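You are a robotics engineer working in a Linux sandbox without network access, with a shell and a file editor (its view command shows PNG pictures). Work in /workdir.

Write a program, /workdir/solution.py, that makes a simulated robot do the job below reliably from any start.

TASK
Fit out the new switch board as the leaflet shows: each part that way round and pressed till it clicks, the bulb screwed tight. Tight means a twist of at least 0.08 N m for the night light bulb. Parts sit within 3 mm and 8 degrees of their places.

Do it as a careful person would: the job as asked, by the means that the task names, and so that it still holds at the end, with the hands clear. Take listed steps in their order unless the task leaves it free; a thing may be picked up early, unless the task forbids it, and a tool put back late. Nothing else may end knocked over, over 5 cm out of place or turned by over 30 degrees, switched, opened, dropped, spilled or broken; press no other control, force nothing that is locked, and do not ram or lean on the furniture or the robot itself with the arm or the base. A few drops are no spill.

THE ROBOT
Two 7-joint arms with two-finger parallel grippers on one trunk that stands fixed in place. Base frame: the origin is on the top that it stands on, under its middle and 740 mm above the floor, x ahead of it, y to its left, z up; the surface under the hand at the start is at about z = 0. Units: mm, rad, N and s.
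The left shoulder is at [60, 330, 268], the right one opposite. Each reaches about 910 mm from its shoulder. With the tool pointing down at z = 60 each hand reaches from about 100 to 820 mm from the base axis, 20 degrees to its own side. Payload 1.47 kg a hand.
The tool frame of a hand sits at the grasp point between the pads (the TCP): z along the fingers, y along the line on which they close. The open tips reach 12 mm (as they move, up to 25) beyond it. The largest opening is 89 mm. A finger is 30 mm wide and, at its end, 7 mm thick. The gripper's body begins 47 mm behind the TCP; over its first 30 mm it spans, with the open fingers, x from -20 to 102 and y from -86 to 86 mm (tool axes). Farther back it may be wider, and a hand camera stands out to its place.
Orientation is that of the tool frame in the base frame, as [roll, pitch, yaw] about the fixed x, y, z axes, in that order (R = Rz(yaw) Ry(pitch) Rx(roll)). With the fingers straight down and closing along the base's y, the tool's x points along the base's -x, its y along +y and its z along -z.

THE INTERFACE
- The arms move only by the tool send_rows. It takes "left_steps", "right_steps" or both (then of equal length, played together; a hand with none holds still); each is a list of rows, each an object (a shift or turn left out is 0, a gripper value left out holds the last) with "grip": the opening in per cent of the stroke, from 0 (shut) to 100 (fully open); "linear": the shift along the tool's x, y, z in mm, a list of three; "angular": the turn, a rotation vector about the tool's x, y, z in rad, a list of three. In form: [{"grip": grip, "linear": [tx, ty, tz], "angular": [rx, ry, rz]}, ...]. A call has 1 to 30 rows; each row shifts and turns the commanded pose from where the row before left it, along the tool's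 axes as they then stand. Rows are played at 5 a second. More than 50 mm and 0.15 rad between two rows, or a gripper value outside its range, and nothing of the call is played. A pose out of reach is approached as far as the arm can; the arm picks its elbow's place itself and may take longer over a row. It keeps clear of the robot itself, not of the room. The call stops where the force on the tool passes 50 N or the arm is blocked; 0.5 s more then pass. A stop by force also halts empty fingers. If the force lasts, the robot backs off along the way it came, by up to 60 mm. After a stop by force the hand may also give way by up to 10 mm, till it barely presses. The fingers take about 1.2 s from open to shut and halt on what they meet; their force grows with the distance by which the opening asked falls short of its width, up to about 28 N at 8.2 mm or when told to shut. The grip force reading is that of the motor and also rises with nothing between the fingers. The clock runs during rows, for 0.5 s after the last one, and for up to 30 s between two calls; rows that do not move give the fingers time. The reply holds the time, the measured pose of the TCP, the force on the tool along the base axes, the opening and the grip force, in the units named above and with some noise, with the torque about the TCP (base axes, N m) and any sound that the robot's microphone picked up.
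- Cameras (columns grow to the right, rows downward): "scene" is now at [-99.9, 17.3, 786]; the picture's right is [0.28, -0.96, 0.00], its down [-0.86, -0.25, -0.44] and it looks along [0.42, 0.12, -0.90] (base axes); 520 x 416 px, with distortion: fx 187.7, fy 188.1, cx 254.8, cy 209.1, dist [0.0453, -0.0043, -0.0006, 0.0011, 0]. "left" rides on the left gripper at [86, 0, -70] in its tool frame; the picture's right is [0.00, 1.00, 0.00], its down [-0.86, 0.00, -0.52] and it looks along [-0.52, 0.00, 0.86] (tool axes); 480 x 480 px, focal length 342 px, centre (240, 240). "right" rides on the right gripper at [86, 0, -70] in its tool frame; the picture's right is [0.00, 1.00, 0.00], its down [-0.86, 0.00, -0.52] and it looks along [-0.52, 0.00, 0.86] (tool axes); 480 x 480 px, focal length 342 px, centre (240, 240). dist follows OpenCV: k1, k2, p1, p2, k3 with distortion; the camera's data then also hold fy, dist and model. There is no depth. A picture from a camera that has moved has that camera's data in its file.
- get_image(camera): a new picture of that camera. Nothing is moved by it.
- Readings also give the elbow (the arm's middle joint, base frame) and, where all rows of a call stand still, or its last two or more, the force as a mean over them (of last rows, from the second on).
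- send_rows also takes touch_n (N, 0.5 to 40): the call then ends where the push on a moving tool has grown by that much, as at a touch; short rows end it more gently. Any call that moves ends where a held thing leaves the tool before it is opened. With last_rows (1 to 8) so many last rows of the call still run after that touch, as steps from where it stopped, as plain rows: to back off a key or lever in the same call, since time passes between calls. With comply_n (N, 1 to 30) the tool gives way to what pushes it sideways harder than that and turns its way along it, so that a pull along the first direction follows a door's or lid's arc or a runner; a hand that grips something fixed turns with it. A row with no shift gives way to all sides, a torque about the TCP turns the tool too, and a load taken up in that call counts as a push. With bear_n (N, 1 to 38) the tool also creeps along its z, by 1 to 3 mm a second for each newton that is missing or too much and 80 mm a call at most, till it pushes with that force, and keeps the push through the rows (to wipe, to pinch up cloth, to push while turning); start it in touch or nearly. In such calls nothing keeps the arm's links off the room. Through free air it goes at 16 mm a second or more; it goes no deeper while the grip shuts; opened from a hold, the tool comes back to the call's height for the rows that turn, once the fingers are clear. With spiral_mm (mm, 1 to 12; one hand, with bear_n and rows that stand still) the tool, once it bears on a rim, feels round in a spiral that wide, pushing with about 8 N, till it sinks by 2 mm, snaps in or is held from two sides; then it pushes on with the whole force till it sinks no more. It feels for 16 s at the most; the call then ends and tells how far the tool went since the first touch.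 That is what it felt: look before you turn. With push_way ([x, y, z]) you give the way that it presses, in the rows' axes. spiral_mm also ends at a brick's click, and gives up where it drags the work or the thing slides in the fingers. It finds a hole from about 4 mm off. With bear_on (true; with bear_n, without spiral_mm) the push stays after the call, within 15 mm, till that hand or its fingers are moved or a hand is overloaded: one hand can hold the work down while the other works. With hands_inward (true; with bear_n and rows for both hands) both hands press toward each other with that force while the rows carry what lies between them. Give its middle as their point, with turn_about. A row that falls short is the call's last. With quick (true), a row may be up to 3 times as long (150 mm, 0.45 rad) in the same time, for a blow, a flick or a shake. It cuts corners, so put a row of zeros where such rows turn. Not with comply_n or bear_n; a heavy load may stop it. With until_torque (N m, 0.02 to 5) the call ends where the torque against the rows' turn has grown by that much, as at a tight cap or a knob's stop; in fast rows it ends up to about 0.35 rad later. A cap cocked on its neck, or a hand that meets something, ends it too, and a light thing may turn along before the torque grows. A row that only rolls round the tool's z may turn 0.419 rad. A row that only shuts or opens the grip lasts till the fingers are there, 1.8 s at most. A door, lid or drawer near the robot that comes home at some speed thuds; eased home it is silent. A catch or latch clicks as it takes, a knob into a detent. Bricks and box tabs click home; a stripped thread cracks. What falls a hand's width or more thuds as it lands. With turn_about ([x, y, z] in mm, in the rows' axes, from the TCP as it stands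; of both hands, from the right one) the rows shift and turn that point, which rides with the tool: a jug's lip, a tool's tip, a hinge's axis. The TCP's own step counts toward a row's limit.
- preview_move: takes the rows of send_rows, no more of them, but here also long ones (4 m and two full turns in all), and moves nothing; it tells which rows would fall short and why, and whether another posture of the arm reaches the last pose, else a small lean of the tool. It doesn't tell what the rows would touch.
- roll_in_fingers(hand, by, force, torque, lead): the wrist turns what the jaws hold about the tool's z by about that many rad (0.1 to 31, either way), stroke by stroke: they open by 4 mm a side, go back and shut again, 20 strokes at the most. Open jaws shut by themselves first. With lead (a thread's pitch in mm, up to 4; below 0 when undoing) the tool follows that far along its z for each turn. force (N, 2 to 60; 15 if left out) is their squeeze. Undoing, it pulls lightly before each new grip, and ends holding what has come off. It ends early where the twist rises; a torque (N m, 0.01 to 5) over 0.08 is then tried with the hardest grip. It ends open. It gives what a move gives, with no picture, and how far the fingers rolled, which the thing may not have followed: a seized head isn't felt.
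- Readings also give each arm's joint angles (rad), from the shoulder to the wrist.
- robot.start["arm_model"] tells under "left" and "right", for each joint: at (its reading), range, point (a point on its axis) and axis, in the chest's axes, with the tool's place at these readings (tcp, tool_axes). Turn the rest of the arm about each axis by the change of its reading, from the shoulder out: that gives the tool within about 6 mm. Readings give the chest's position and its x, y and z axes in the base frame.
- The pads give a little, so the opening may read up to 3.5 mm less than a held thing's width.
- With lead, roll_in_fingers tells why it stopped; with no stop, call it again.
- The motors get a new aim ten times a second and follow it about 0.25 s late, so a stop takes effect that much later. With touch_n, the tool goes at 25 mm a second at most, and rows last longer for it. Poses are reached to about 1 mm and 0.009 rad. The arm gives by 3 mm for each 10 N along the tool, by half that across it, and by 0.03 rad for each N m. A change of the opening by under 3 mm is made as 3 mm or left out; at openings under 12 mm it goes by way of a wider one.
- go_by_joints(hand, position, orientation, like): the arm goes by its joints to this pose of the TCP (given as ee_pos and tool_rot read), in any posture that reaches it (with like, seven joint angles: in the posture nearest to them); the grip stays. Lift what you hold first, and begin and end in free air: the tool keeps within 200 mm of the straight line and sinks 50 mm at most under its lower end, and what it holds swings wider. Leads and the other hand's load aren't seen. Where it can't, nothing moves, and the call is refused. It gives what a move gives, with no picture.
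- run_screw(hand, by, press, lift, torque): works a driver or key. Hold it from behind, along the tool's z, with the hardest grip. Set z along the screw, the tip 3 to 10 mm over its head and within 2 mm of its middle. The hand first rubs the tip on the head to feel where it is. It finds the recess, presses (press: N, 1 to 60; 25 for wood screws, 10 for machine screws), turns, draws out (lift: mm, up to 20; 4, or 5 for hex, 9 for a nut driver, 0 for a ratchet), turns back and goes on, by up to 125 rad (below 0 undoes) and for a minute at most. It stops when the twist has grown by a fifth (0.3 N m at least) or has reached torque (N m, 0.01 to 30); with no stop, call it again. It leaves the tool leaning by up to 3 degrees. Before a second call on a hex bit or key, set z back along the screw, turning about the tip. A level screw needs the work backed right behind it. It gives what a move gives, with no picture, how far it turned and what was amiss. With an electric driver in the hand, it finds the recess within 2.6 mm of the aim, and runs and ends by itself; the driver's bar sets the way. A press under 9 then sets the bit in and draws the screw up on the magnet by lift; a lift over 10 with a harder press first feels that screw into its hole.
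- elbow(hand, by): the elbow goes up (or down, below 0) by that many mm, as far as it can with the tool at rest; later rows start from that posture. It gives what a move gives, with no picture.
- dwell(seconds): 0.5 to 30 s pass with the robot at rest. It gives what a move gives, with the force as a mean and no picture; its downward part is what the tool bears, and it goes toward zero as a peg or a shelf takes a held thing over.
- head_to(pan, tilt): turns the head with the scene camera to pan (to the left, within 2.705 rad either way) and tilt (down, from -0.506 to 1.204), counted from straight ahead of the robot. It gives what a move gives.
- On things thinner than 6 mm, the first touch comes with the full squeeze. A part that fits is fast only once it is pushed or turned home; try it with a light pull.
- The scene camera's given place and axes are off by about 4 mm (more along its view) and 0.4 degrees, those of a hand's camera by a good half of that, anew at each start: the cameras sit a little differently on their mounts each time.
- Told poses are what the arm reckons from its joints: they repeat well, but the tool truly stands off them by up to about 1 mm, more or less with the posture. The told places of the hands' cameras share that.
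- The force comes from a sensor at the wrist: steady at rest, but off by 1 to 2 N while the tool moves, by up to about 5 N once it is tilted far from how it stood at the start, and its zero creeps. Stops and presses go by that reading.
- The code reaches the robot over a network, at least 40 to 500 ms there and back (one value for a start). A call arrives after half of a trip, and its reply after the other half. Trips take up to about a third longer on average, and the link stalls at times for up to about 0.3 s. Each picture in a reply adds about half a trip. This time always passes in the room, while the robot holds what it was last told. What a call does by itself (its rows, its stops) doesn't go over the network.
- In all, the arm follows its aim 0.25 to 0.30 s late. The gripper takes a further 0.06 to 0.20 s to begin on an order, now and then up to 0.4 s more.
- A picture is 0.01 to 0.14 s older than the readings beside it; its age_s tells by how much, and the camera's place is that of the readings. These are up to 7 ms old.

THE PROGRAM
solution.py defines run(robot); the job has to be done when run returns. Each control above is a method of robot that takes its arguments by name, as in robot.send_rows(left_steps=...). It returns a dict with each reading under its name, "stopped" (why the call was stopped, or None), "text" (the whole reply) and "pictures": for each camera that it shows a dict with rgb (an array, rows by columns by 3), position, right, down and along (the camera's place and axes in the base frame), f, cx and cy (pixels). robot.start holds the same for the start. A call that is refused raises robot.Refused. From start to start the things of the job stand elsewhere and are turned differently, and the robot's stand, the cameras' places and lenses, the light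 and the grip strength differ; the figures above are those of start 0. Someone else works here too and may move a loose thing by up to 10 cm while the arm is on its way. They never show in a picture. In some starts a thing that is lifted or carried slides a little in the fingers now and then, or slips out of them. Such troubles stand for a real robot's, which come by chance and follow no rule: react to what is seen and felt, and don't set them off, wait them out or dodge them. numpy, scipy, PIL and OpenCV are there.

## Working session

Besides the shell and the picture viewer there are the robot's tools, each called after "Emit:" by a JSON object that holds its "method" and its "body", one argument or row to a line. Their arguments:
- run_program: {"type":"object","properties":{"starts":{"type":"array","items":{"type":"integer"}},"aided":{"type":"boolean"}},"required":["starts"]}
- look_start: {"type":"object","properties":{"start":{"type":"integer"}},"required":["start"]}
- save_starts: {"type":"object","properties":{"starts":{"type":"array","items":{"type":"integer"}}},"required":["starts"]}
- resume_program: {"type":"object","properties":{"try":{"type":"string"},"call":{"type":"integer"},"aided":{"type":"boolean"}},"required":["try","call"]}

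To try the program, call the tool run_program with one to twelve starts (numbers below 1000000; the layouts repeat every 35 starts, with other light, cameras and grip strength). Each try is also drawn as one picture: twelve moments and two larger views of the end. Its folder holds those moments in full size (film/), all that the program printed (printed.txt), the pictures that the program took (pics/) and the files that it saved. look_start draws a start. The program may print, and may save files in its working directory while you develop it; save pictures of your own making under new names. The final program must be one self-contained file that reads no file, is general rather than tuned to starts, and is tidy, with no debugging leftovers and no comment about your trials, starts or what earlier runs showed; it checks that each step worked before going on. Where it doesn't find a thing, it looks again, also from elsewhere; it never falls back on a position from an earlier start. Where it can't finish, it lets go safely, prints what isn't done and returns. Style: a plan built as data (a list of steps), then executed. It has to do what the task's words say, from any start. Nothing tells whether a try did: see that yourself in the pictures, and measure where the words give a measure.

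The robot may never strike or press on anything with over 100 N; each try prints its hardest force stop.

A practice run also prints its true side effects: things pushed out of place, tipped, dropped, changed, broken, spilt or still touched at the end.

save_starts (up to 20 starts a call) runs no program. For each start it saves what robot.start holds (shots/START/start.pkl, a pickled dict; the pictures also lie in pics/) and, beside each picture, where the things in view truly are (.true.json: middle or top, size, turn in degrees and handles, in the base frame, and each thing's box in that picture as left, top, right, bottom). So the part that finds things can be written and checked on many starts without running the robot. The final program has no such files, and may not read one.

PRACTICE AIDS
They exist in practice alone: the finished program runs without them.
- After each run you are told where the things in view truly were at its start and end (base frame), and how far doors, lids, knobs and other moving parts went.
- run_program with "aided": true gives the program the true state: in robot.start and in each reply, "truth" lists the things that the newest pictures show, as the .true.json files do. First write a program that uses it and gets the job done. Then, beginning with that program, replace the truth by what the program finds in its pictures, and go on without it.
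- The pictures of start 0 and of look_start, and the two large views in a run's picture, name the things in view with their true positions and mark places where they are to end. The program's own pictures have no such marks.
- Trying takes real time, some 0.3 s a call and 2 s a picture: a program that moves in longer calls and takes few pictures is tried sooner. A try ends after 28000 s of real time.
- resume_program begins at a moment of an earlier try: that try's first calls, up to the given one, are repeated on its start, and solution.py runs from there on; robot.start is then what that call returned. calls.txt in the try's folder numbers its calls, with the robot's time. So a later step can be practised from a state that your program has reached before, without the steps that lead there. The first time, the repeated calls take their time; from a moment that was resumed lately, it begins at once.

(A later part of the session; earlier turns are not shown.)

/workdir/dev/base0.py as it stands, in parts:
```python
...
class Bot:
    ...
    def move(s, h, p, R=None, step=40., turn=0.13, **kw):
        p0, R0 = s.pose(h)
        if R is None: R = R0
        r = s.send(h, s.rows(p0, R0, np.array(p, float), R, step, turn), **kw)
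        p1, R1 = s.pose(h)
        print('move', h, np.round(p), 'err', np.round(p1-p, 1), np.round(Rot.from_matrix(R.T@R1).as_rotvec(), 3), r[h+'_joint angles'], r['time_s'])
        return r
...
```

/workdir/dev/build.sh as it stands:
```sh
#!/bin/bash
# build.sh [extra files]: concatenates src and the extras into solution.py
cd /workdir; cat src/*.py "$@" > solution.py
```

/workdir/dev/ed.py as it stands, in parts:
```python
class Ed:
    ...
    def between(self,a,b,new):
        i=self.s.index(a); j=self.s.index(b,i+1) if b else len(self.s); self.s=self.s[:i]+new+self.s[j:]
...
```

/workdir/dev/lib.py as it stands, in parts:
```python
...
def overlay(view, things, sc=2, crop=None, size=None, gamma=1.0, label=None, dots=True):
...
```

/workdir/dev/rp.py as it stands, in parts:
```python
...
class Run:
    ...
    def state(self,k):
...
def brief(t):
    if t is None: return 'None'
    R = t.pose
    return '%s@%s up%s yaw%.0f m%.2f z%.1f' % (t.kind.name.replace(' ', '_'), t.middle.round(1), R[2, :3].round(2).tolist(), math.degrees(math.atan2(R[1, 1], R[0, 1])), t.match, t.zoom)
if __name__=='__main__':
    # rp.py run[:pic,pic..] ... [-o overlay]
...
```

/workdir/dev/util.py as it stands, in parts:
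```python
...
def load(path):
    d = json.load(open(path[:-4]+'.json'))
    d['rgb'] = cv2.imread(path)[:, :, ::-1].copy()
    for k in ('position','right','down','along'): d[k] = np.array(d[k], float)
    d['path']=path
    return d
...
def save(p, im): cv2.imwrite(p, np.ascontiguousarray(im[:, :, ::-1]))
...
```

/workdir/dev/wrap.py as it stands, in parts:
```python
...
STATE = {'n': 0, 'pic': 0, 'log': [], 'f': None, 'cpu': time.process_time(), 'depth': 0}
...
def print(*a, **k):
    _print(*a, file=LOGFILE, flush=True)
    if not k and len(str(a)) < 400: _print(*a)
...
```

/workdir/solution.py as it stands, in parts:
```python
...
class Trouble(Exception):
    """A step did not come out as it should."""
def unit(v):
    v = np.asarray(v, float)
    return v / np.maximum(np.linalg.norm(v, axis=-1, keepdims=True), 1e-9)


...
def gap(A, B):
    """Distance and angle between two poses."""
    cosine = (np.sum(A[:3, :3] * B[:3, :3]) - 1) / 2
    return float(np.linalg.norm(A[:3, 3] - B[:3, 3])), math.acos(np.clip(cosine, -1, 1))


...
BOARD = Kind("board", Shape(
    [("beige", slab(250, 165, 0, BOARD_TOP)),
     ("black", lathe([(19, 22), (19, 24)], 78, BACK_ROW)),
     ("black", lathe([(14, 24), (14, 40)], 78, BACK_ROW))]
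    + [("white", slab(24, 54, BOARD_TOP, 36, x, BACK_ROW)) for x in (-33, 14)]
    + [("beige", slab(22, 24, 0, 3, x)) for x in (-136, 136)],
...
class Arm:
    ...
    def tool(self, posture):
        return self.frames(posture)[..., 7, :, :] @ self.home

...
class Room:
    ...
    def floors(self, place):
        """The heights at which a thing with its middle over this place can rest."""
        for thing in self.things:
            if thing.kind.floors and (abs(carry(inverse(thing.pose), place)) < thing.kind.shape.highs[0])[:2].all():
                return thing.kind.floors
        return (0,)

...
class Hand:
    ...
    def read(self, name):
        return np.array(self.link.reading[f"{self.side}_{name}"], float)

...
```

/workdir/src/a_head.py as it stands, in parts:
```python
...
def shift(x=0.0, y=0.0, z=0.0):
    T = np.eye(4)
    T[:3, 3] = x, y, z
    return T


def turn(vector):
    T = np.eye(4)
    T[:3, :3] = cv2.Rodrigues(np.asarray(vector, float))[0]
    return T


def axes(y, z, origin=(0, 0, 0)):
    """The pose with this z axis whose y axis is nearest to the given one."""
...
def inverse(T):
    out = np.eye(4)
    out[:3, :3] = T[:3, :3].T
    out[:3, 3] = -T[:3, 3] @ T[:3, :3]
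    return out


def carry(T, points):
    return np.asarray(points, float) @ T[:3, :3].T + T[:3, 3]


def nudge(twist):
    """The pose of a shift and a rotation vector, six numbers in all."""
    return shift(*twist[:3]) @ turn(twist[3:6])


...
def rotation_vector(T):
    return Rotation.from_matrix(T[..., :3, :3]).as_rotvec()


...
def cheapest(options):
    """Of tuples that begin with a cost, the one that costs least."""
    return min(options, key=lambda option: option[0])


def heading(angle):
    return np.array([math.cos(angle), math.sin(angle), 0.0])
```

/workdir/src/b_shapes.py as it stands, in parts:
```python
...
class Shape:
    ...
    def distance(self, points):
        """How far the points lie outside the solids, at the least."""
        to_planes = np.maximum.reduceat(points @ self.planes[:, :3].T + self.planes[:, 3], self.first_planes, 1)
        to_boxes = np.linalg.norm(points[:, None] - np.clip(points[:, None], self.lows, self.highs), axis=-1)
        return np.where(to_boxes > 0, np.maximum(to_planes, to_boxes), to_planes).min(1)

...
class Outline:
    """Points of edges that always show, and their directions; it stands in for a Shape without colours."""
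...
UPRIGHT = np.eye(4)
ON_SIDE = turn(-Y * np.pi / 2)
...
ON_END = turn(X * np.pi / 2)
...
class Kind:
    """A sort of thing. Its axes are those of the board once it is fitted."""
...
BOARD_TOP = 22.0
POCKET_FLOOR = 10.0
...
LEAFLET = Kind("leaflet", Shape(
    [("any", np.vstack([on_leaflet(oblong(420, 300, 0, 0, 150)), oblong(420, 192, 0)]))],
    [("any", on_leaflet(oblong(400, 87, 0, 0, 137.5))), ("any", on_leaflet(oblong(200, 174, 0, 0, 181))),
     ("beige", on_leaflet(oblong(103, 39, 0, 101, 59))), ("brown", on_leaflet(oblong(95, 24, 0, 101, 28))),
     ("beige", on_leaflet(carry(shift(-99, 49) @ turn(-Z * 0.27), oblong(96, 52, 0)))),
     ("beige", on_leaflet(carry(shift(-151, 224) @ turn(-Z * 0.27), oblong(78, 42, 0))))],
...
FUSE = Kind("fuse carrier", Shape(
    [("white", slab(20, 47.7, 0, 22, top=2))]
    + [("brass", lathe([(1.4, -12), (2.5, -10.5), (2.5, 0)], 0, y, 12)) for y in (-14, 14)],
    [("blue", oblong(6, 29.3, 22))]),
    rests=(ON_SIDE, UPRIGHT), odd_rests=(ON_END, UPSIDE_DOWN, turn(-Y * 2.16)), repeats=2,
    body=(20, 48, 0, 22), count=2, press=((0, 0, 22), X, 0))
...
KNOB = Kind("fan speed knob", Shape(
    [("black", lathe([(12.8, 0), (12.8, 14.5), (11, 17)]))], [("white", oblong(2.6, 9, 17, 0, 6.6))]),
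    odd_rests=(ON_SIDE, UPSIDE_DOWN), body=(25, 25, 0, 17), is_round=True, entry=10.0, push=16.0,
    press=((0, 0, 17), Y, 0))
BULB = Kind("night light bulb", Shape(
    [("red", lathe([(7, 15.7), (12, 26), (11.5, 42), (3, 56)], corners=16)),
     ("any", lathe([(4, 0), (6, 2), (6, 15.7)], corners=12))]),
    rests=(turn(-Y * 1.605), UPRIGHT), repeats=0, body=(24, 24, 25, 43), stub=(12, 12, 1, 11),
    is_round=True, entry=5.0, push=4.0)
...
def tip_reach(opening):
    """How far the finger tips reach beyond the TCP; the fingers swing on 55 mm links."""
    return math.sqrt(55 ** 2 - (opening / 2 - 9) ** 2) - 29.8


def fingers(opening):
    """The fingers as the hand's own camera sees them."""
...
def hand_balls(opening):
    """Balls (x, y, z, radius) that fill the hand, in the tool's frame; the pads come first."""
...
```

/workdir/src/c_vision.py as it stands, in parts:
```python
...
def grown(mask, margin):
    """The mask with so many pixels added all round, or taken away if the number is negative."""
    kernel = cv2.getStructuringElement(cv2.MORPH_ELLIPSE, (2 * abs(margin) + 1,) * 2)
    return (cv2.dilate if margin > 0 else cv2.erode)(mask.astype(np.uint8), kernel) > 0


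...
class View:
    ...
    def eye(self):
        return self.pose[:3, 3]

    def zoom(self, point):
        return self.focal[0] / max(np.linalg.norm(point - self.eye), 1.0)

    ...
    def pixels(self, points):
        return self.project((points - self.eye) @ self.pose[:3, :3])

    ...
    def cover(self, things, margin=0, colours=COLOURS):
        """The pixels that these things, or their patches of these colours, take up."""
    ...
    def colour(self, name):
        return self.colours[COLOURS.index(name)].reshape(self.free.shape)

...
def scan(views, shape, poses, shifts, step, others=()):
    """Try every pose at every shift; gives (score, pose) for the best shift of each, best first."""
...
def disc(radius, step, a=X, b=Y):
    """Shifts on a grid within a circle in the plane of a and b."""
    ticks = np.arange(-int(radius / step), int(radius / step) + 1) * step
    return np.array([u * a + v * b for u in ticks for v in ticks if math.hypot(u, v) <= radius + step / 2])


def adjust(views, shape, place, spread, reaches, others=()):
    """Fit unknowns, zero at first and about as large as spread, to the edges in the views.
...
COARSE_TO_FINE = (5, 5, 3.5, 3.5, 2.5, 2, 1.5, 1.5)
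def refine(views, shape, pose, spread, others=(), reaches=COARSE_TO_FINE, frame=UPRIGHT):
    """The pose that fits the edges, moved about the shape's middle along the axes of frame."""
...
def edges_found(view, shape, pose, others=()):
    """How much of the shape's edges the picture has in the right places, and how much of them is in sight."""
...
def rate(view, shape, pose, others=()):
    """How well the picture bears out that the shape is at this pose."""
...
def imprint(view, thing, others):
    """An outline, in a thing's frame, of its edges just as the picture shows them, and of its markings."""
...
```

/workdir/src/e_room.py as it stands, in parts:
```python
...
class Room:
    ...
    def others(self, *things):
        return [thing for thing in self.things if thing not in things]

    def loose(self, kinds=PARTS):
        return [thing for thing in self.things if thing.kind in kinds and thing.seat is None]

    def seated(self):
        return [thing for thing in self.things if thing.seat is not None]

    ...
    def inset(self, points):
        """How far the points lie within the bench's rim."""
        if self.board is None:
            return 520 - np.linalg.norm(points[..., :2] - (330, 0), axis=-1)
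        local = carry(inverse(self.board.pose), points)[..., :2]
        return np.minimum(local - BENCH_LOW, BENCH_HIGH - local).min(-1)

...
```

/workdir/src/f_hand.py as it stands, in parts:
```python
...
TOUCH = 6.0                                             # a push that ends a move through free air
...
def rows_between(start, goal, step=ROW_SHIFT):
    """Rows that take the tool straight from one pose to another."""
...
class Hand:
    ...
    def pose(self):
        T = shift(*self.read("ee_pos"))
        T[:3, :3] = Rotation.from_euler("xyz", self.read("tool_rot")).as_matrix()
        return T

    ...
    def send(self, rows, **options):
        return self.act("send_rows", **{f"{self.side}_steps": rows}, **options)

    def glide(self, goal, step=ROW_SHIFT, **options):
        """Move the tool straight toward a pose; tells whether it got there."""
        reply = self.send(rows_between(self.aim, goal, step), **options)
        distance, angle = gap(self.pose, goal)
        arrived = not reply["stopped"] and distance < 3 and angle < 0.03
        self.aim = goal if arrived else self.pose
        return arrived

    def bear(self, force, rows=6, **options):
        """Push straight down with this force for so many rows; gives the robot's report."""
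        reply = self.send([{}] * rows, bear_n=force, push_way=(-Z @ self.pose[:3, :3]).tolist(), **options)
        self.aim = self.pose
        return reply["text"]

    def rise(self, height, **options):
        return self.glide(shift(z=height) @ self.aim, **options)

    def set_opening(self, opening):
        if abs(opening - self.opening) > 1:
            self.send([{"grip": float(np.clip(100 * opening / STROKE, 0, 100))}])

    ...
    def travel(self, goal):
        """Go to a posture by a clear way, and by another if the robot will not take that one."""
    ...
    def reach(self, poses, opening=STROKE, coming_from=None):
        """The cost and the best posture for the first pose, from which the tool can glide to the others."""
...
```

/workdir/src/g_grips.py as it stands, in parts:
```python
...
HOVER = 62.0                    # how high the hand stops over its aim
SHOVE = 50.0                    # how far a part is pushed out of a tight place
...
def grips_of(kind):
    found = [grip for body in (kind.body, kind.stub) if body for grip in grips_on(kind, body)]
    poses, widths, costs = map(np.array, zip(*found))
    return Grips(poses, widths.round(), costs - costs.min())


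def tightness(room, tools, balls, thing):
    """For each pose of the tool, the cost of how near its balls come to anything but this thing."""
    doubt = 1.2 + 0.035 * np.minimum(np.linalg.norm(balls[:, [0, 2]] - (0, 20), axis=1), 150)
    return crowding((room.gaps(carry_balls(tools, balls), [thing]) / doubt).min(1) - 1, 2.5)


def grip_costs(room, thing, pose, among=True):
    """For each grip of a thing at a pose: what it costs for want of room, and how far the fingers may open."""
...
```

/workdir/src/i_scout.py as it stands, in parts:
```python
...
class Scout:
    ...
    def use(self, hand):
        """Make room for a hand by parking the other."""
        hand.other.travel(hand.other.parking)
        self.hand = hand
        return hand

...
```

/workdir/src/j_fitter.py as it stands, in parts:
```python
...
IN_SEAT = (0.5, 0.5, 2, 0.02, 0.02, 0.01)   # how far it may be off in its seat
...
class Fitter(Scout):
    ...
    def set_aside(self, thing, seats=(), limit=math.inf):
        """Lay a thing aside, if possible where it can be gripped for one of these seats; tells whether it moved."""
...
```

View /workdir/v/a.png

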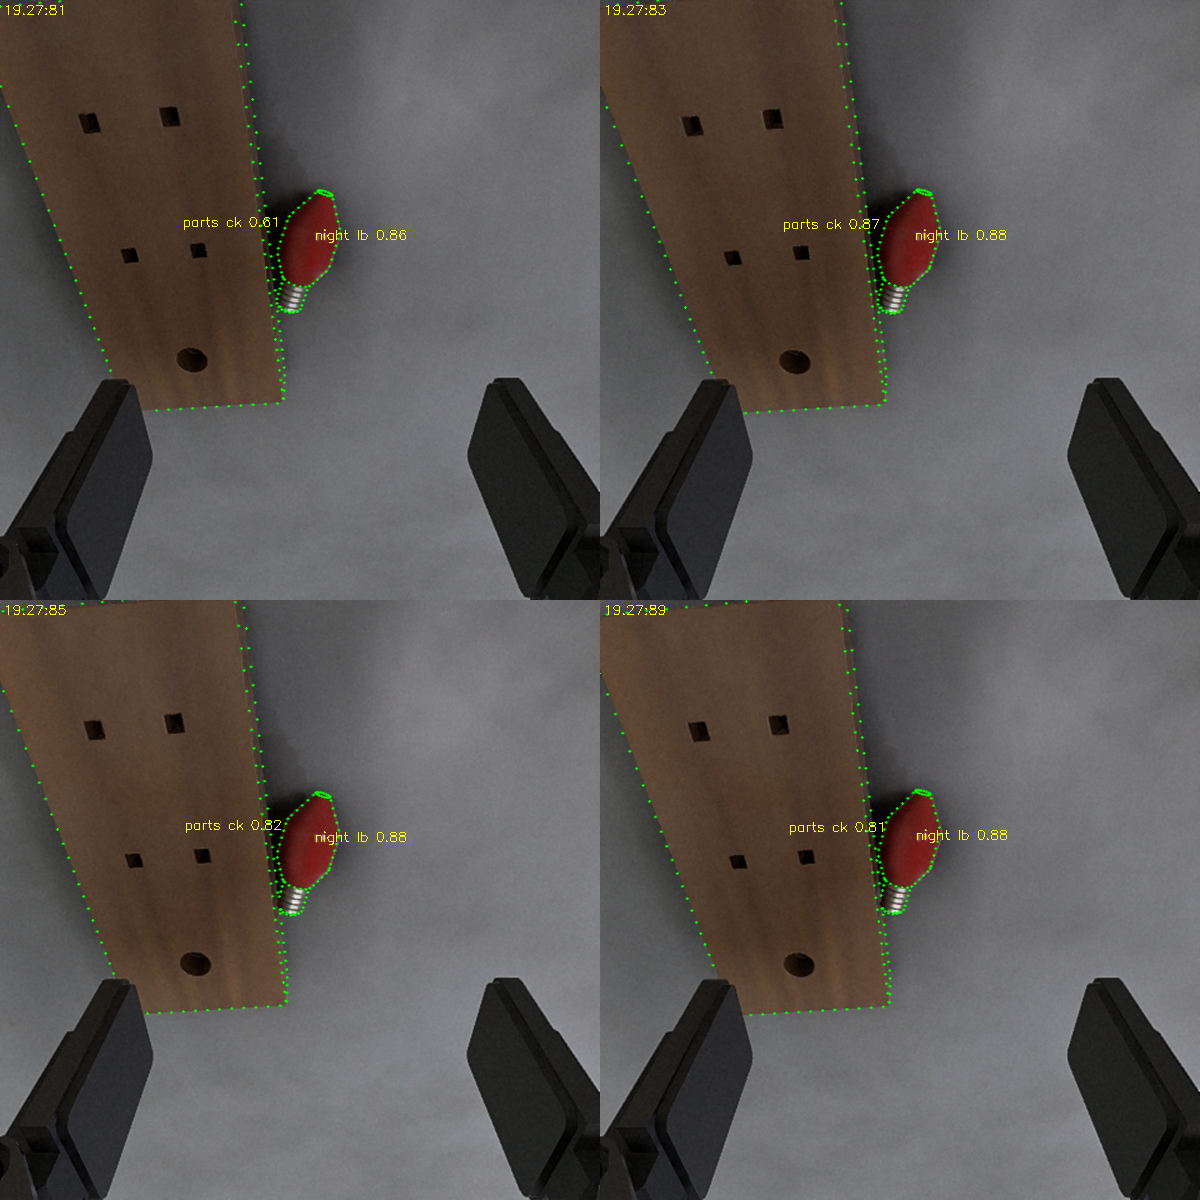

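```bash
cd /workdir/dev; cat ed.py; cat > e_tmp.py <<'E'
from ed import Ed
with Ed('g_') as e:
    e("""    ways = [(heading(bearing), Z) for bearing in np.radians(np.arange(0, 360, 30 if kind.is_round else 90))]
""","""    flats = ROUND_FLATS if kind.is_round else 4
    ways = [(heading(np.pi / 2 + 2 * np.pi * k / flats), Z) for k in range(flats)]
""")
    e("""SHOVE = 50.0  ""","""SHOVE = 45.0  """)
    e("""PLAYS = (7.0""","""ROUND_FLATS = 14                # a ribbed round part rolls in the fingers unless it is gripped on a flat
PLAYS = (7.0""")
    e("""        for rest in ([] if kind in (FUSE, BULB) else [UPRIGHT]) + [kind.rests[0], ON_SIDE, ON_END]:
""","""        for rest in rests:
""")
    e("""    for _ in range(4):
        spot = spots""","""    rests = [UPRIGHT] * (kind not in (FUSE, BULB)) + [kind.rests[0], ON_SIDE, ON_END]
    rests += [rest for rest in kind.odd_rests if rest[2, :3] @ thing.pose[2, :3] > 0.99]
    for _ in range(4):
        spot = spots""")
    e.between("def shoves(","    if len(best) == 1:",'''@dataclass
class Shove:
    """A stroke of the shut fingers that moves a thing, from behind it or bearing on its top."""
    first: np.ndarray
    last: np.ndarray
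    on_top: bool


def shoves(room, thing, way):
    """The shoves that move a thing along a direction, each after its cost."""
    balls, side, back = hand_balls(0), np.cross(Z, way), inverse(thing.pose)
    leans = [0 * Z] + [slope * toward for slope in (0.25, 0.5, 0.9) for toward in (way, -way, side, -side)]
    contacts = [(way, aside * side, False) for aside in (0, -11, 11)] + [(side, 0 * Z, False), (side, -10 * way, True)]
    for (closing, offset, on_top), sign, lean in itertools.product(contacts, (1, -1), leans):
        first = axes(sign * closing, lean - Z, thing.middle + offset) @ shift(z=-tip_reach(0))
        first[2, 3] += thing.bottom + 5 - (carry(first, balls[:, :3])[:, 2] - balls[:, 3]).min()
        outward, room_wanted = (Z, 0) if on_top else (-way, 3)
        while (thing.kind.shape.distance(carry(back @ first, balls[:, :3])) - balls[:, 3]).min() < room_wanted:
            first[:3, 3] += (1 + room_wanted) * outward
        track = np.array([shift(*way * distance) @ first for distance in np.linspace(0, SHOVE, 4)])
        cost = tightness(room, track, balls, thing).max() + 2 * np.linalg.norm(lean) + 0.1 * abs(offset @ side)
        yield cost + 1.5 * (closing is side and not on_top), Shove(first, track[-1], on_top)


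def plan_shove(room, hands, thing):
    """A good way, not always the same, to get a thing into the open: the hand, its hovering posture, the shove."""
    def space(*offsets):
        return min(room.space(points + offset, [thing]).min() for offset in offsets)

    points, options = carry(thing.pose, thing.kind.shape.edge[::3]), []
    for way in map(heading, np.radians(np.arange(0, 360, 30) + CHANCE.uniform(0, 30))):
        end = way * SHOVE
        if space(0.2 * end, 0.5 * end, end) > min(space(0), 3) - 1.5 and room.inset(thing.middle + end) > 40:
            gain = min(space(end, end + 50 * Z, end + 100 * Z), 40) / 8
            options += [(cost - gain + CHANCE.uniform(0, 2), shove) for cost, shove in shoves(room, thing, way)]
    best = (math.inf,)
    for cost, shove in sorted(options, key=lambda option: option[0])[:40]:
        for hand in hands:
            if cost + 2 < best[0]:
                effort, hover = hand.reach([shift(z=HOVER) @ shove.first, shove.first, shove.last], 0)
                best = cheapest([best, (cost + effort, hand, hover, shove)])
''')
with Ed('f_') as e:
    e("""        chance, trees = np.random.default_rng(), ([[self.posture]], [[goal]])
""","""        trees = [[self.posture]], [[goal]]
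""")
    e("chance.random()","CHANCE.random()"); e("chance.normal","CHANCE.normal")
    e('''    def bear(self, force, rows=6, **options):
        """Push straight down with this force for so many rows; gives the robot's report."""
        reply = self.send([{}] * rows, bear_n''','''    def bear(self, force, toward=None, **options):
        """Push straight down with this force, on the spot or on the way to a pose; gives the robot's report."""
        rows = [{}] * 6 + ([] if toward is None else rows_between(self.aim, toward, 3))
        reply = self.send(rows, bear_n''')
with Ed('j_') as e:
    e.between('''        """Push a thing into the open''',"    def make_room",'''        """Push or drag a thing into the open with the shut fingers."""
        hand, hover, shove = plan_shove(self.room, self.hands, thing)
        stroke = (shove.last - shove.first)[:3, 3]
        self.use(hand).set_opening(0)
        hand.travel(hover)
        if shove.on_top:
            if hand.glide(shift(z=3) @ shove.first, touch_n=TOUCH):
                hand.bear(2)
                hand.bear(3, shift(*stroke) @ hand.aim)
        elif hand.glide(shove.first, touch_n=TOUCH):
            hand.glide(shove.last, step=3, touch_n=TOUCH)
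            hand.glide(shift(*-0.1 * stroke) @ hand.aim)
        thing.pose = shift(*(hand.pose - shove.first)[:2, 3]) @ thing.pose
        hand.rise(HOVER)

''')
    e("""            thing.pose, hand.hold = slid, inverse(tool) @ slid
""","""            thing.pose = slid
        roll = pointer_turn(view, thing.pose) if thing.kind is KNOB else 0
        if abs(roll) > 0.04:
            thing.pose = thing.pose @ turn(Z * roll)
            self.imprint = imprint(view, thing, ())
        hand.hold = inverse(tool) @ thing.pose
""")
    e("""        return pose[2, 3] - thing.pose[2, 3] if rating.match > 0.35 else None
""","""        if rating.match < 0.35 or thing.kind is KNOB and abs(pointer_turn(view, pose)) > MOST_TURN:
            return None
        return pose[2, 3] - thing.pose[2, 3]
""")
    e("""HARDEST_PRESS = 38.0
""","""HARDEST_PRESS = 38.0
MOST_TURN = math.radians(8)
""")
    e("""def separation(a, b):""",'''def pointer_turn(view, pose):
    """By what angle the knob's pointer is seen to be turned from where this pose has it."""
    poses = [pose @ turn(Z * angle) for angle in np.radians(np.arange(-45, 46, 3))]
    seen = scan([view], KNOB.shape, poses, disc(0.5, 0.5), 0.5)[0][1]
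    seen = refine([view], KNOB.shape, seen, (0.7, 0.7, 0.7, 0, 0, 0.2), reaches=COARSE_TO_FINE[3:], frame=pose)
    return rotation_vector(inverse(pose) @ seen)[2]


def separation(a, b):''')
with Ed('h_') as e:
    e("""    if a.kind is not b.kind or not a.kind.repeats:
""","""    if a.kind is not b.kind or a.kind is BULB or a.kind is KNOB and a.pose[2, 2] < 0.9:
""")
    e("""    strange = (on_bench | on_board | on_block) & view.free
    known = view.cover(room.others(*board, *blocks) + view.screens, 4) | view.cover(room.loose([LEAFLET]), 9)
""","""    out_of_place = [(view.colour(name) > 0) & ~view.cover(room.things, 3, [name]) for name in ("black", "red", "brown")]
    on_parts = view.cover(room.seated(), 4) & grown(grown(np.any(out_of_place, 0), 3), -3)
    strange = (on_bench | on_board | on_block | on_parts) & view.free
    known = view.cover(room.others(*board, *blocks), 4) & ~on_parts
    known |= view.cover(view.screens, 4) | view.cover(room.loose([LEAFLET]), 9)
""")
with Ed('b_') as e:
    e("floors=(POCKET_FLOOR, BOARD_TOP, 36))","floors=(POCKET_FLOOR, BOARD_TOP, 36, 42))")
E
python3 e_tmp.py; sed -n 1,45p ../src/a_head.py; cat lib.py | head -20
```

```text
class Ed:
    def __init__(self,name):
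        import glob; self.path=glob.glob(f'/workdir/src/{name}*.py')[0]; self.s=open(self.path).read()
    def __enter__(self): return self
    def __call__(self,a,b,n=1):
        assert self.s.count(a)==n,(self.s.count(a),a); self.s=self.s.replace(a,b)
    def between(self,a,b,new):
        i=self.s.index(a); j=self.s.index(b,i+1) if b else len(self.s); self.s=self.s[:i]+new+self.s[j:]
    def __exit__(self,e,*_):
        if not e: open(self.path,'w').write(self.s)
"""Fit out the switch board as its leaflet shows.

The job is the list PLAN at the end of this file. Things are found by fitting models of their
shapes to the pictures of the hand cameras; grips and arm postures are chosen against a model of
the room; every part is pressed home by feel and then checked by eye.

Lengths are in mm, angles in rad, forces in N. A pose is a 4 x 4 matrix.
"""
import functools
import itertools
import math
from dataclasses import dataclass, field

import cv2
import numpy as np
from scipy import ndimage
from scipy.spatial import ConvexHull
from scipy.spatial.transform import Rotation


# ---------------------------------------------------------------------------- poses

X, Y, Z = np.eye(3)


class Trouble(Exception):
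    """A step did not come out as it should."""


def unit(v):
    v = np.asarray(v, float)
    return v / np.maximum(np.linalg.norm(v, axis=-1, keepdims=True), 1e-9)


def shift(x=0.0, y=0.0, z=0.0):
    T = np.eye(4)
    T[:3, 3] = x, y, z
    return T


def turn(vector):
    T = np.eye(4)
    T[:3, :3] = cv2.Rodrigues(np.asarray(vector, float))[0]
    return T

import glob, glob as _g, pickle, json, time, os, sys
for _f in sorted(_g.glob('/workdir/src/*.py')):
    exec(compile(open(_f).read(), _f, 'exec'))
sys.path.insert(0,'/workdir/dev')
from util import load, save, tile, plane, rect
np.set_printoptions(precision=2, suppress=True, linewidth=170)
def overlay(view, things, sc=2, crop=None, size=None, gamma=1.0, label=None, dots=True):
    im=cv2.resize(view.rgb,None,fx=sc,fy=sc,interpolation=cv2.INTER_CUBIC)
    if gamma!=1: im=(255*(im/255.)**gamma).astype(np.uint8)
    for t in things:
        P,a,w=edge_samples(view,t.kind.shape,t.pose,[o for o in things if o is not t])
        if dots:
          for u in (view.pixels(P)+.5)*sc-.5:
            if abs(u).max()<1e4: cv2.circle(im,tuple((u*16).astype(int)),12,(0,255,0),-1,cv2.LINE_AA,4)
        if crop is None:
            u=(view.pixels(t.middle)*sc)
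            if abs(u).max()<1e4: cv2.putText(im,t.kind.name[:6]+t.kind.name[-2:]+' %.2f'%t.match,tuple(u.astype(int)+[10,-15]),0,.45,(255,255,0),1)
    if crop is not None:
        c=(view.pixels(crop)+.5)*sc
        im=cv2.getRectSubPix(im,(size,size),tuple(map(float,np.round(c)+.5)))
```

```bash
cd /workdir/dev; grep -c "pointer_turn" ../src/j_*; grep -n "field(" ../src/*; cat > e_tmp.py <<'E'
from ed import Ed
with Ed('a_') as e:
    e("import dataclass, field","import dataclass")
    e("X, Y, Z = np.eye(3)\n","X, Y, Z = np.eye(3)\nCHANCE = np.random.default_rng()\n")
E
python3 e_tmp.py
cat > t38.py <<'E'
from rp import *
from multiprocessing import Pool
def one(d):
    R=Run(os.path.basename(d).replace('_start','.')); out=[]
    for i,e in enumerate(R.log):
        if e['camera']=='scene' or not e['truth']: continue
        ld=e['hands'][e['camera']]['load']
        ks=[j for j,t in enumerate(e['things']) if 'knob' in t[0] and (j==ld or t[4] is not None)]
        T=[t for t in e['truth'] if 'knob' in t['name']]
        if not ks or not T: continue
        f,v=R.state(i+1); th=f.room.things[ks[0]]; pose=th.pose
        if ld is None:
            others=f.room.others(th); lifts = np.vstack([disc(1, 1) + Z * z for z in np.arange(-1, 3)])
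            pose=refine([v], KNOB.shape, scan([v], KNOB.shape, [pose], lifts, 1, others)[0][1], IN_SEAT, others)
            if rate(v,KNOB.shape,pose,others).shown<.9: continue
        a=math.degrees(pointer_turn(v,pose)); yaw=math.degrees(math.atan2(pose[1,0],pose[0,0]))
        out.append((os.path.basename(d),i+1,ld is not None,v.zoom(th.middle),a,(yaw+a-T[0]['yaw']+180)%360-180))
    return out
if __name__=='__main__':
    rows=sum(Pool().map(one,sorted(glob.glob('/workdir/runs/01[6789]*'))),[])
    for nm,sel in (('held',lambda x:x[2]),('near',lambda x:not x[2] and x[3]>1.4),('far',lambda x:not x[2] and x[3]<=1.4)):
        er=np.array([x[5] for x in rows if sel(x)]); print(nm,len(er),er.mean().round(2),er.std().round(2),abs(er).max().round(1))
    for x in rows:
        if abs(x[5])>3 or abs(x[4])>4: print(x[0],x[1],x[2],np.round(x[3:],1))
E
python3 t38.py | head -50
```

```text
3
held 200 -4.91 18.77 49.1
near 87 -0.17 1.65 3.9
far 31 1.77 4.1 16.8
016_start10 75 True [ 2.8 -0.1 -3.4]
016_start10 77 False [ 1.9 -0.1 -3.2]
016_start10 113 False [ 1.1  0.1 -3.9]
016_start100 71 True [  2.6 -18.6 -17.9]
016_start33 79 True [ 2.7 -3.3 -3.2]
016_start58 62 True [2.9 9.7 8.6]
016_start58 64 True [ 2.9 15.9 14.9]
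016_start58 72 True [ 1.5 17.6 16.6]
016_start9 62 True [ 2.8 15.1 16.7]
016_start9 63 True [ 2.8 15.  16.6]
016_start9 64 True [ 2.8 21.6 23.1]
017_start10 66 True [ 2.8  0.9 -3.3]
017_start10 67 True [  2.8 -23.1 -27.3]
017_start10 68 True [ 2.8 -0.  -4.2]
017_start10 69 False [ 1.9  0.8 -3.1]
017_start10 73 True [  1.5 -45.  -49.1]
017_start10 77 True [  1.7 -45.  -49.1]
017_start10 78 True [  2.3 -45.  -48.8]
017_start10 79 True [  2.4 -45.  -49. ]
017_start10 80 False [1.5 4.1 0.3]
017_start10 81 False [1.5 4.1 0.3]
017_start13 60 True [ 1.7 13.  11.1]
017_start13 61 True [ 1.7 -4.  -6. ]
017_start13 62 True [  1.7 -21.2 -23.1]
017_start17 92 True [ 2.2 10.9 10.1]
017_start17 94 True [ 2.3 -3.7 -4.6]
017_start28 66 True [  1.2 -45.  -43.9]
017_start28 70 True [  1.7 -18.6 -17.4]
017_start28 71 True [  1.9 -43.2 -42. ]
017_start28 72 True [  1.9 -34.5 -33.2]
017_start31 68 False [1.8 1.6 3.5]
017_start31 72 True [  0.8 -45.  -43.1]
017_start5 59 False [ 1.8 -2.9 -3.1]
018_start11 59 True [ 2.8 -4.3 -2.1]
018_start11 60 True [ 2.8 25.9 27.9]
018_start11 64 True [  1.7 -45.  -43.1]
018_start11 65 True [ 2.1 44.3 46.2]
018_start12 66 True [2.7 1.1 4.2]
018_start12 67 True [2.7 0.7 3.8]
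018_start12 68 True [2.7 0.8 3.9]
018_start12 69 False [ 1.8 -4.1 -1.2]
018_start12 73 True [  1.2 -45.  -42. ]
018_start12 78 True [  1.7 -10.8  -7.8]
018_start12 79 True [  1.8 -41.9 -38.8]
018_start12 80 True [  1.8 -29.5 -26.3]
018_start12 81 True [  1.8 -25.1 -21.9]
018_start12 82 True [  1.7 -33.5 -30.1]
```

```bash
cd /workdir/dev; sed -i 's/(j==ld or t\[4\] is not None)/(j==ld or t[4] is not None and ld is None)/' t38.py; cat > t37.py <<'E'
from rp import *
ims=[]
for a in sys.argv[1:]:
  n,ks=a.split(':'); r=Run(n)
  for k in map(int,ks.split(',')):
    f,v=r.state(k); th=max([t for t in f.room.things if t.kind is KNOB],key=lambda t:t.zoom)
    ims.append(overlay(v,[th],round(9/v.zoom(th.middle)),th.middle,360,gamma=.8,label=f'{n}:{k}'))
while len(ims)%4: ims.append(ims[0]*0)
Image.fromarray(np.vstack([np.hstack(ims[i:i+4]) for i in range(0,len(ims),4)])).save('../v/a.png')
E
python3 t37.py 16.100:71 16.58:62,64 16.9:62,64 17.10:67 18.11:60 16.33:79
```

```text
(no output)
```

View /workdir/v/a.png

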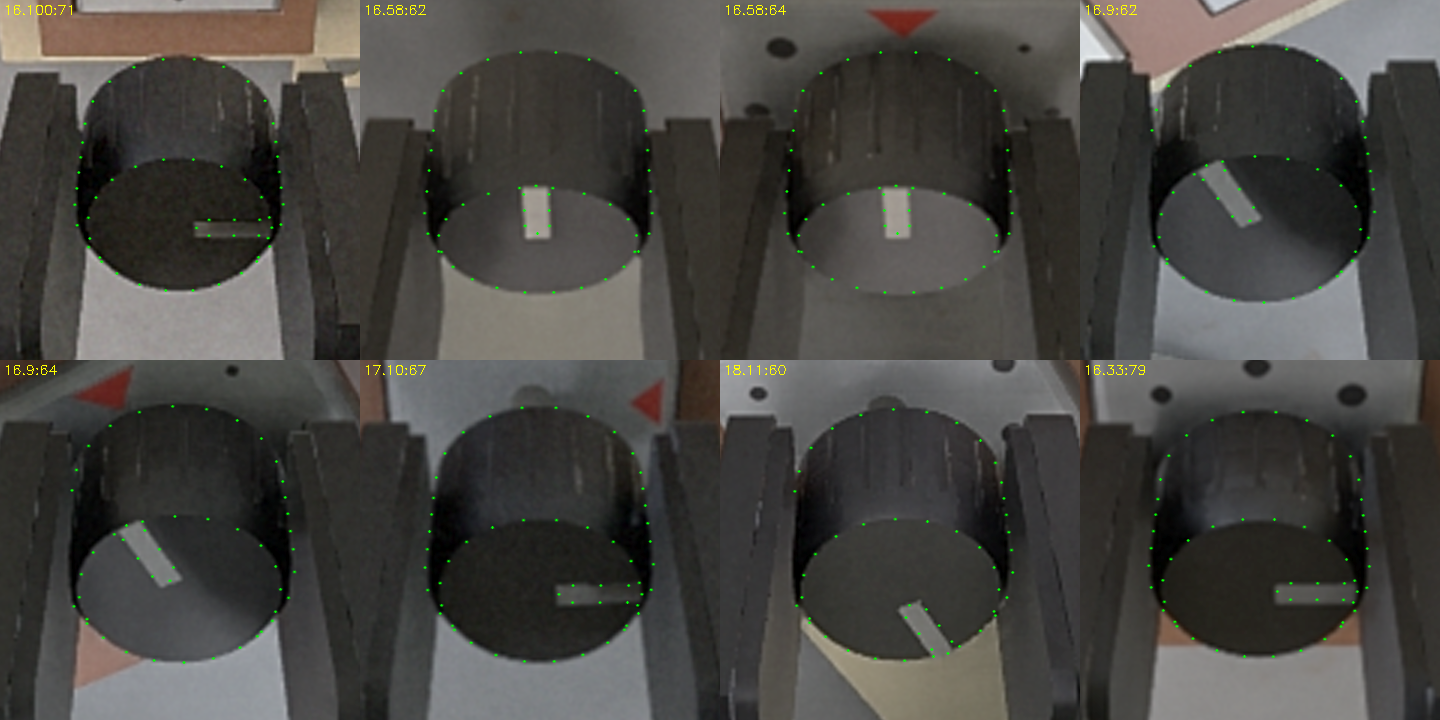

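```bash
cd /workdir/dev; cat > e_tmp.py <<'E'
from ed import Ed
with Ed('j_') as e:
    e.between("    seen = scan([view], KNOB.shape","def separation",'''    near = scan([view], POINTER, poses, disc(0.6, 0.3), 0.5)[0][1]
    fine = adjust([view], POINTER, lambda x, view: (near @ nudge(x), view.pose), (0.4, 0.4, 0, 0, 0, 0.2), (2, 2, 1.5))
    return rotation_vector(inverse(pose) @ near)[2] + fine[5]


''')
with Ed('b_') as e:
    e('''BULB = Kind(''','''POINTER = Outline(*zip(*[((x, y, 17.2), Y) for x in (-1.3, 1.3) for y in np.linspace(2.8, 10.4, 12)]))
BULB = Kind(''')
E
python3 e_tmp.py; python3 t38.py | head -40
```

```text
held 95 -0.6 4.88 46.1
near 87 -0.03 0.94 2.0
far 31 -0.03 1.21 2.7
016_start58 62 True [  2.9 -45.  -46.1]
017_start10 68 True [ 2.8  0.4 -3.8]
017_start10 81 False [1.5 4.7 0.8]
017_start10 82 False [1.2 4.8 1. ]
018_start12 95 False [ 1.5 -4.7 -2. ]
018_start2 58 True [ 2.7 -2.6 -3.4]
019_start29 70 True [ 2.8 14.9 -0.1]
019_start29 71 True [ 2.8 15.1  0. ]
019_start29 72 True [ 2.8 15.5  0.4]
019_start29 73 False [ 1.8 15.2  0.1]
019_start29 80 False [ 1.5 16.5  1.5]
019_start29 81 False [ 1.5 16.5  1.5]
019_start29 82 False [ 1.2 17.2  2.2]
019_start32 63 True [ 2.8 -0.1 -3.2]
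019_start32 65 True [ 2.8 -7.1 -9.1]
```

```bash
cd /workdir/dev; cat > e_tmp.py <<'E'
from ed import Ed
with Ed('j_') as e:
    e("""    return rotation_vector(inverse(pose) @ near)[2] + fine[5]
""","""    before, after = (np.divide(*edges_found(view, POINTER, at)) for at in (pose, near @ nudge(fine)))
    return rotation_vector(inverse(pose) @ near)[2] + fine[5] if after > before + 0.3 else 0.0
""")
    e("        if abs(roll) > 0.04:\n","        if roll:\n")
E
python3 e_tmp.py; python3 t38.py | head -40; cat > t29.py <<'E'
from rp import *
for a in sys.argv[1:]:
    n,k,name=a.split(':'); f,v=Run(n).state(int(k)); room=f.room
    th=min([t for t in room.loose() if name in t.kind.name],key=lambda t:math.dist(v.pixels(t.middle),(240,200))); print(brief(th)); t0=time.time()
    G=grips_of(th.kind); print(len(G.poses),'grips %.1fs'%(time.time()-t0)); c=grip_costs(room,th,th.pose)[0]; print({w:np.isfinite(c[G.widths==w]).sum() for w in np.unique(G.widths)})
    f.pick=lambda t,m:print('pick',m.hand.side,m.cost,m.width,m.source.opening,(t.pose@m.grip)[:3,2],m.target.pose[2,:3]); f.put_down=lambda e:0; t0=time.time(); print(f.set_aside(th),time.time()-t0)
    for i in range(3):
      t0=time.time()
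      try: h,hov,s=plan_shove(room,f.hands,th); print('shove',h.side,s.on_top,s.first[:3,3],(s.last-s.first)[:3,3],s.first[:3,1],s.first[:3,2],time.time()-t0)
      except Trouble as e: print(e)
E
python3 t29.py 19.27:85:bulb 19.19:77:knob
```

```text
held 95 -0.17 1.82 4.2
near 87 -0.13 1.66 4.0
far 31 -0.09 1.8 4.0
016_start10 74 True [ 2.8  0.  -3.2]
016_start10 75 True [ 2.8  0.  -3.3]
016_start10 76 True [ 2.8  0.  -3.3]
016_start10 77 False [ 1.9  0.  -3.1]
016_start10 113 False [ 1.1  0.  -4. ]
017_start10 66 True [ 2.8  0.  -4.2]
017_start10 67 True [ 2.8  0.  -4.2]
017_start10 68 True [ 2.8  0.  -4.2]
017_start10 69 False [ 1.9  0.  -4. ]
017_start10 80 False [ 1.5  0.  -3.9]
017_start10 81 False [ 1.5  0.  -3.9]
017_start10 82 False [ 1.2  0.  -3.8]
018_start12 66 True [2.7 0.  3.1]
018_start12 67 True [2.7 0.  3.1]
018_start12 68 True [2.7 0.  3.1]
018_start2 58 True [ 2.7 -2.6 -3.4]
018_start7 86 True [2.7 0.  3.2]
019_start22 71 False [ 1.4  0.  -3.1]
019_start22 72 False [ 1.5  0.  -3.2]
019_start22 73 False [ 1.2  0.  -3.1]
019_start29 70 True [ 2.8 14.9 -0.1]
019_start29 71 True [ 2.8 15.1  0. ]
019_start29 72 True [ 2.8 15.5  0.4]
019_start29 73 False [ 1.8 15.2  0.1]
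019_start29 80 False [ 1.5 16.5  1.5]
019_start29 81 False [ 1.5 16.5  1.5]
019_start29 82 False [ 1.2 17.2  2.2]
019_start32 63 True [ 2.8  0.  -3.1]
019_start32 64 True [ 2.8  0.  -3.1]
night_light_bulb@[521.2 397.7  12. ] up[1.0, 0.0, -0.03] yaw120 m0.88 z1.6
4562 grips 0.7s
{np.float64(12.0): np.int64(0), np.float64(24.0): np.int64(0), np.float64(56.0): np.int64(0)}
False 7.913951873779297
shove left True [520.64 398.52  51.72] [-25.45  37.11   0.  ] [-0.82 -0.57 -0.  ] [ 0.25 -0.37 -0.89] 1.1527042388916016
shove left True [525.04 396.49  50.81] [-42.81  13.86   0.  ] [ 0.31  0.95 -0.  ] [ 0.23 -0.07 -0.97] 1.1626498699188232
shove left True [525.03 396.46  50.81] [-42.72  14.15   0.  ] [-0.31 -0.95  0.  ] [ 0.23 -0.08 -0.97] 1.147831678390503
fan_speed_knob@[ -0.5 -79.9   8.5] up[-0.0, 0.0, -1.0] yaw-98 m0.77 z1.3
3800 grips 0.4s
{np.float64(17.0): np.int64(0), np.float64(25.0): np.int64(14)}
pick right 17.906712037202734 25.0 39.0 [-0.02  0.26 -0.97] [-0.  0. -1.]
True 34.331480503082275
shove right True [ -6.22 -82.7   44.23] [-40.36 -19.89   0.  ] [-0.44  0.9  -0.  ] [ 0.6   0.3  -0.74] 2.3093807697296143
shove right True [ -6.13 -82.88  44.23] [-39.74 -21.12   0.  ] [-0.47  0.88  0.  ] [ 0.59  0.31 -0.74] 2.651484966278076
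shove right True [ -5.71 -83.56  44.23] [-36.77 -25.94   0.  ] [ 0.58 -0.82  0.  ] [ 0.55  0.39 -0.74] 2.4050686359405518
```

```bash
cd /workdir/dev; sed -i 's/if after > before + 0.3 else/if after > before + 0.1 else/' ../src/j_fitter.py; python3 t38.py | grep -v "019_start29" | head -14
cat > drop.py <<'E'


# ======================================================================== rehearsing recovery: let go of the load on purpose
DROPS = {KNOB: 3, BULB: 3}
STATE['drops'] = {}
_turn_joints = Hand.turn_joints
def turn_joints(self, goal):
    if self.load and STATE['drops'].get(STATE['t_step'], 0) < DROPS.get(self.load.kind, 1) and STATE['f'].move.target.pose[2, 3] > 5 and STATE['f'].room.floors(STATE['f'].move.target.pose[:3, 3]) == BOARD.floors:
        last = abs(goal - STATE['f'].move.target.hover).max() < 0.01
        if (last or CHANCE.random() < 0.4) and _turn_joints(self, self.posture + CHANCE.uniform(0.1, 0.97) * (goal - self.posture)):
            way = unit((inverse(self.pose) @ self.arm.tool(goal))[:3, 3]) * min(8, gap(self.pose, self.arm.tool(goal))[0] / 3)
            self.send([{'grip': min(100, (self.opening + 7) / 0.888), 'linear': way.tolist()}] * 3); self.send([{'grip': 0}]); self.aim = self.pose
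            STATE['drops'][STATE['t_step']] = STATE['drops'].get(STATE['t_step'], 0) + 1; STATE['t0'] = self.link.reading['time_s']
            raise Trouble('REHEARSED DROP at %s' % self.pose[:3, 3])
    return _turn_joints(self, goal)
Hand.turn_joints = turn_joints
_carry_out2 = carry_out
def carry_out(fitter, step):
    STATE['t_step'] = step.what
    return _carry_out2(fitter, step)
ATTEMPTS = 8
E
echo 'PLAN[2:] = [FITTING[-1]]' > only.py; ./build.sh dev/wrap.py dev/drop.py dev/only.py; cd ..; python3 -c "import ast;ast.parse(open('solution.py').read())"; cat dev/sm.py
```

```text
held 95 -0.34 1.88 9.1
near 87 -0.02 1.47 3.2
far 31 -0.09 1.8 4.0
016_start10 74 True [ 2.8  0.  -3.2]
016_start10 75 True [ 2.8  0.  -3.3]
016_start10 76 True [ 2.8  0.  -3.3]
016_start10 77 False [ 1.9  0.  -3.1]
016_start10 113 False [ 1.1  0.  -4. ]
017_start10 66 True [ 2.8  0.  -4.2]
017_start10 68 True [ 2.8  0.  -4.2]
017_start10 81 False [1.5 4.7 0.8]
017_start10 82 False [ 1.2  0.  -3.8]
018_start12 66 True [2.7 0.  3.1]
018_start12 67 True [2.7 0.  3.1]
import sys,re,glob
for n in sys.argv[1:]:
  n=n.split('.')
  for d in sorted(glob.glob(f'/workdir/runs/{int(n[0]):03d}_start'+(n[1] if len(n)>1 else '*'))):
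    print('#',d.split('/')[-1]); out=[]; t=0; t0=0; name=None; ref=0; pics=0
    def flush():
        if name: print(' ',name[-16:],f'{t-t0}s p{pics}',f'R{ref}' if ref else '',' '.join(out))
    for l in open(d+'/log.txt'):
        s=l.strip()
        if s.startswith('====='): flush(); name=s[6:]; out=[]; t0=t; ref=pics=0; continue
        m=re.match(r'#(\d+) t(\d+)',s)
        if m:
            t=int(m[2]); b=re.search(r"'bear_n': ([\d.]+)",s)
            if 'spiral' in s: out.append('SPIRAL')
            if 'HEARD' in s: out.append('%s@%s'%(s.split('HEARD ')[1][:12].strip(),b and b[1]))
            if 'STOP' in s and 'touch_n' not in s: out.append('STOP#%s(%s)'%(m[1],s.split('STOP ')[1][:50]))
            elif 'STOP' in s: out.append('touch')
        elif re.match(r'#\d+ pic',s): pics+=1
        elif s.startswith('REFUSED'): ref+=1
        elif s.startswith(('>set_aside','>press','>sweep','>shove')): out.append(s.split()[0])
        elif s.startswith('<plan_move'): w=s.split(); out.append('[%s %s %s]'%(w[2][0],w[3][4:],w[-1][4:]))
        elif s.startswith('<press'): out.append('h'+s.split()[1])
        elif s.startswith('<see_hold'):
            v=[float(x) for x in re.findall(r'-?\d+\.\d*',s)]
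            if max(map(abs,v))>0.3: out.append('SLID%.1f/%.0f'%(sum(x*x for x in v[:3])**.5,max(map(abs,v[3:]))))
        elif s.startswith('stands'):
            v=[float(x) for x in re.findall(r'-?\d+\.\d*',s.replace('float64',''))]; out.append('(m%.2f z%.1f)'%(.65*v[1]+.35*v[2],v[6]))
        elif l[0] not in ' #<>' and not s.startswith(('refit','identify','took','agree','entered','{')): out.append('!!'+s.split(': ')[-1][:70]+'!!')
    flush()
```

Emit:
{"method": "run_program", "body": {
  "starts": [27],
  "aided": true
}}

```text
start 27: the program ran to its end; ended at 433 s after 157 calls; force stops 0; side effects: none; picture: runs/020_start27/film.png
truly, at the start (base frame, mm): small circuit breaker middle [691.0, 445.0, 17.0], turned 5.0 degrees; fuse carrier middle [709.0, 292.0, 10.0], turned 20.0 degrees; fuse carrier middle [749.0, 327.0, 10.0], turned 27.0 degrees; switch module middle [488.0, 522.0, 12.0], turned -137.0 degrees; switch module middle [550.0, 590.0, 12.0], turned 132.0 degrees; socket module middle [414.0, -15.0, 15.0], turned 140.0 degrees; fan speed module middle [235.0, 312.0, 21.0], turned -89.0 degrees; face frame middle [224.0, -102.0, 8.0], turned -98.0 degrees; fan speed knob middle [145.0, 42.0, 9.0], turned -9.0 degrees; night light bulb middle [521.0, 400.0, 12.0], turned 132.0 degrees; switch board leaflet middle [616.0, -39.0, 133.0], turned -137.0 degrees; parts block middle [557.0, 355.0, 12.0], turned -131.0 degrees
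truly, at the end (base frame, mm): small circuit breaker middle [691.0, 445.0, 17.0], turned 5.0 degrees; fuse carrier middle [709.0, 292.0, 10.0], turned 20.0 degrees; fuse carrier middle [749.0, 327.0, 10.0], turned 27.0 degrees; switch module middle [488.0, 522.0, 12.0], turned -137.0 degrees; switch module middle [550.0, 590.0, 12.0], turned 132.0 degrees; socket module middle [414.0, -15.0, 15.0], turned 140.0 degrees; fan speed module middle [235.0, 312.0, 21.0], turned -89.0 degrees; face frame middle [224.0, -102.0, 8.0], turned -98.0 degrees; fan speed knob middle [144.0, 42.0, 9.0], turned -10.0 degrees; night light bulb middle [344.0, 111.0, 54.0], turned -18.0 degrees; switch board leaflet middle [616.0, -39.0, 133.0], turned -137.0 degrees; parts block middle [557.0, 355.0, 12.0], turned -131.0 degrees
screw in the night light bulb: REHEARSED DROP at [347.1 290.5  95.7]
backing off: the night light bulb has slipped out of the fingers
screw in the night light bulb: REHEARSED DROP at [364.2 300.9 106.9]
backing off: the night light bulb has slipped out of the fingers
screw in the night light bulb: REHEARSED DROP at [352.  150.3 121. ]
backing off: the night light bulb has slipped out of the fingers
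The switch board is fitted out.
```

```bash
cd /workdir/dev; python3 sm.py 20 | cut -c1-700; sed -i 's/if after > before + 0.1 else/if after > before + 0.25 else/' ../src/j_fitter.py; ./build.sh dev/wrap.py dev/drop.py
```

```text
# 020_start27
   and the leaflet 21s p7  
  find the parts 71s p10  >sweep
  night light bulb 340s p27  >set_aside >shove >set_aside [l 4.8 2/2] [l 10.1 32/60] touch [l 10.1 32/60] !!REHEARSED DROP at [347.1 290.5  95.7]!! !!the night light bulb has slipped out of the fingers!! >sweep [l 4.8 32/60] !!REHEARSED DROP at [364.2 300.9 106.9]!! !!the night light bulb has slipped out of the fingers!! >sweep [l 9.1 32/60] !!REHEARSED DROP at [352.  150.3 121. ]!! !!the night light bulb has slipped out of the fingers!! >sweep [r 7.1 32/60] (m0.86 z0.5) STOP#153(the twist at the wrist rose to the torque asked fo) (m0.86 z0.6) !!The switch board is fitted out.!!
```

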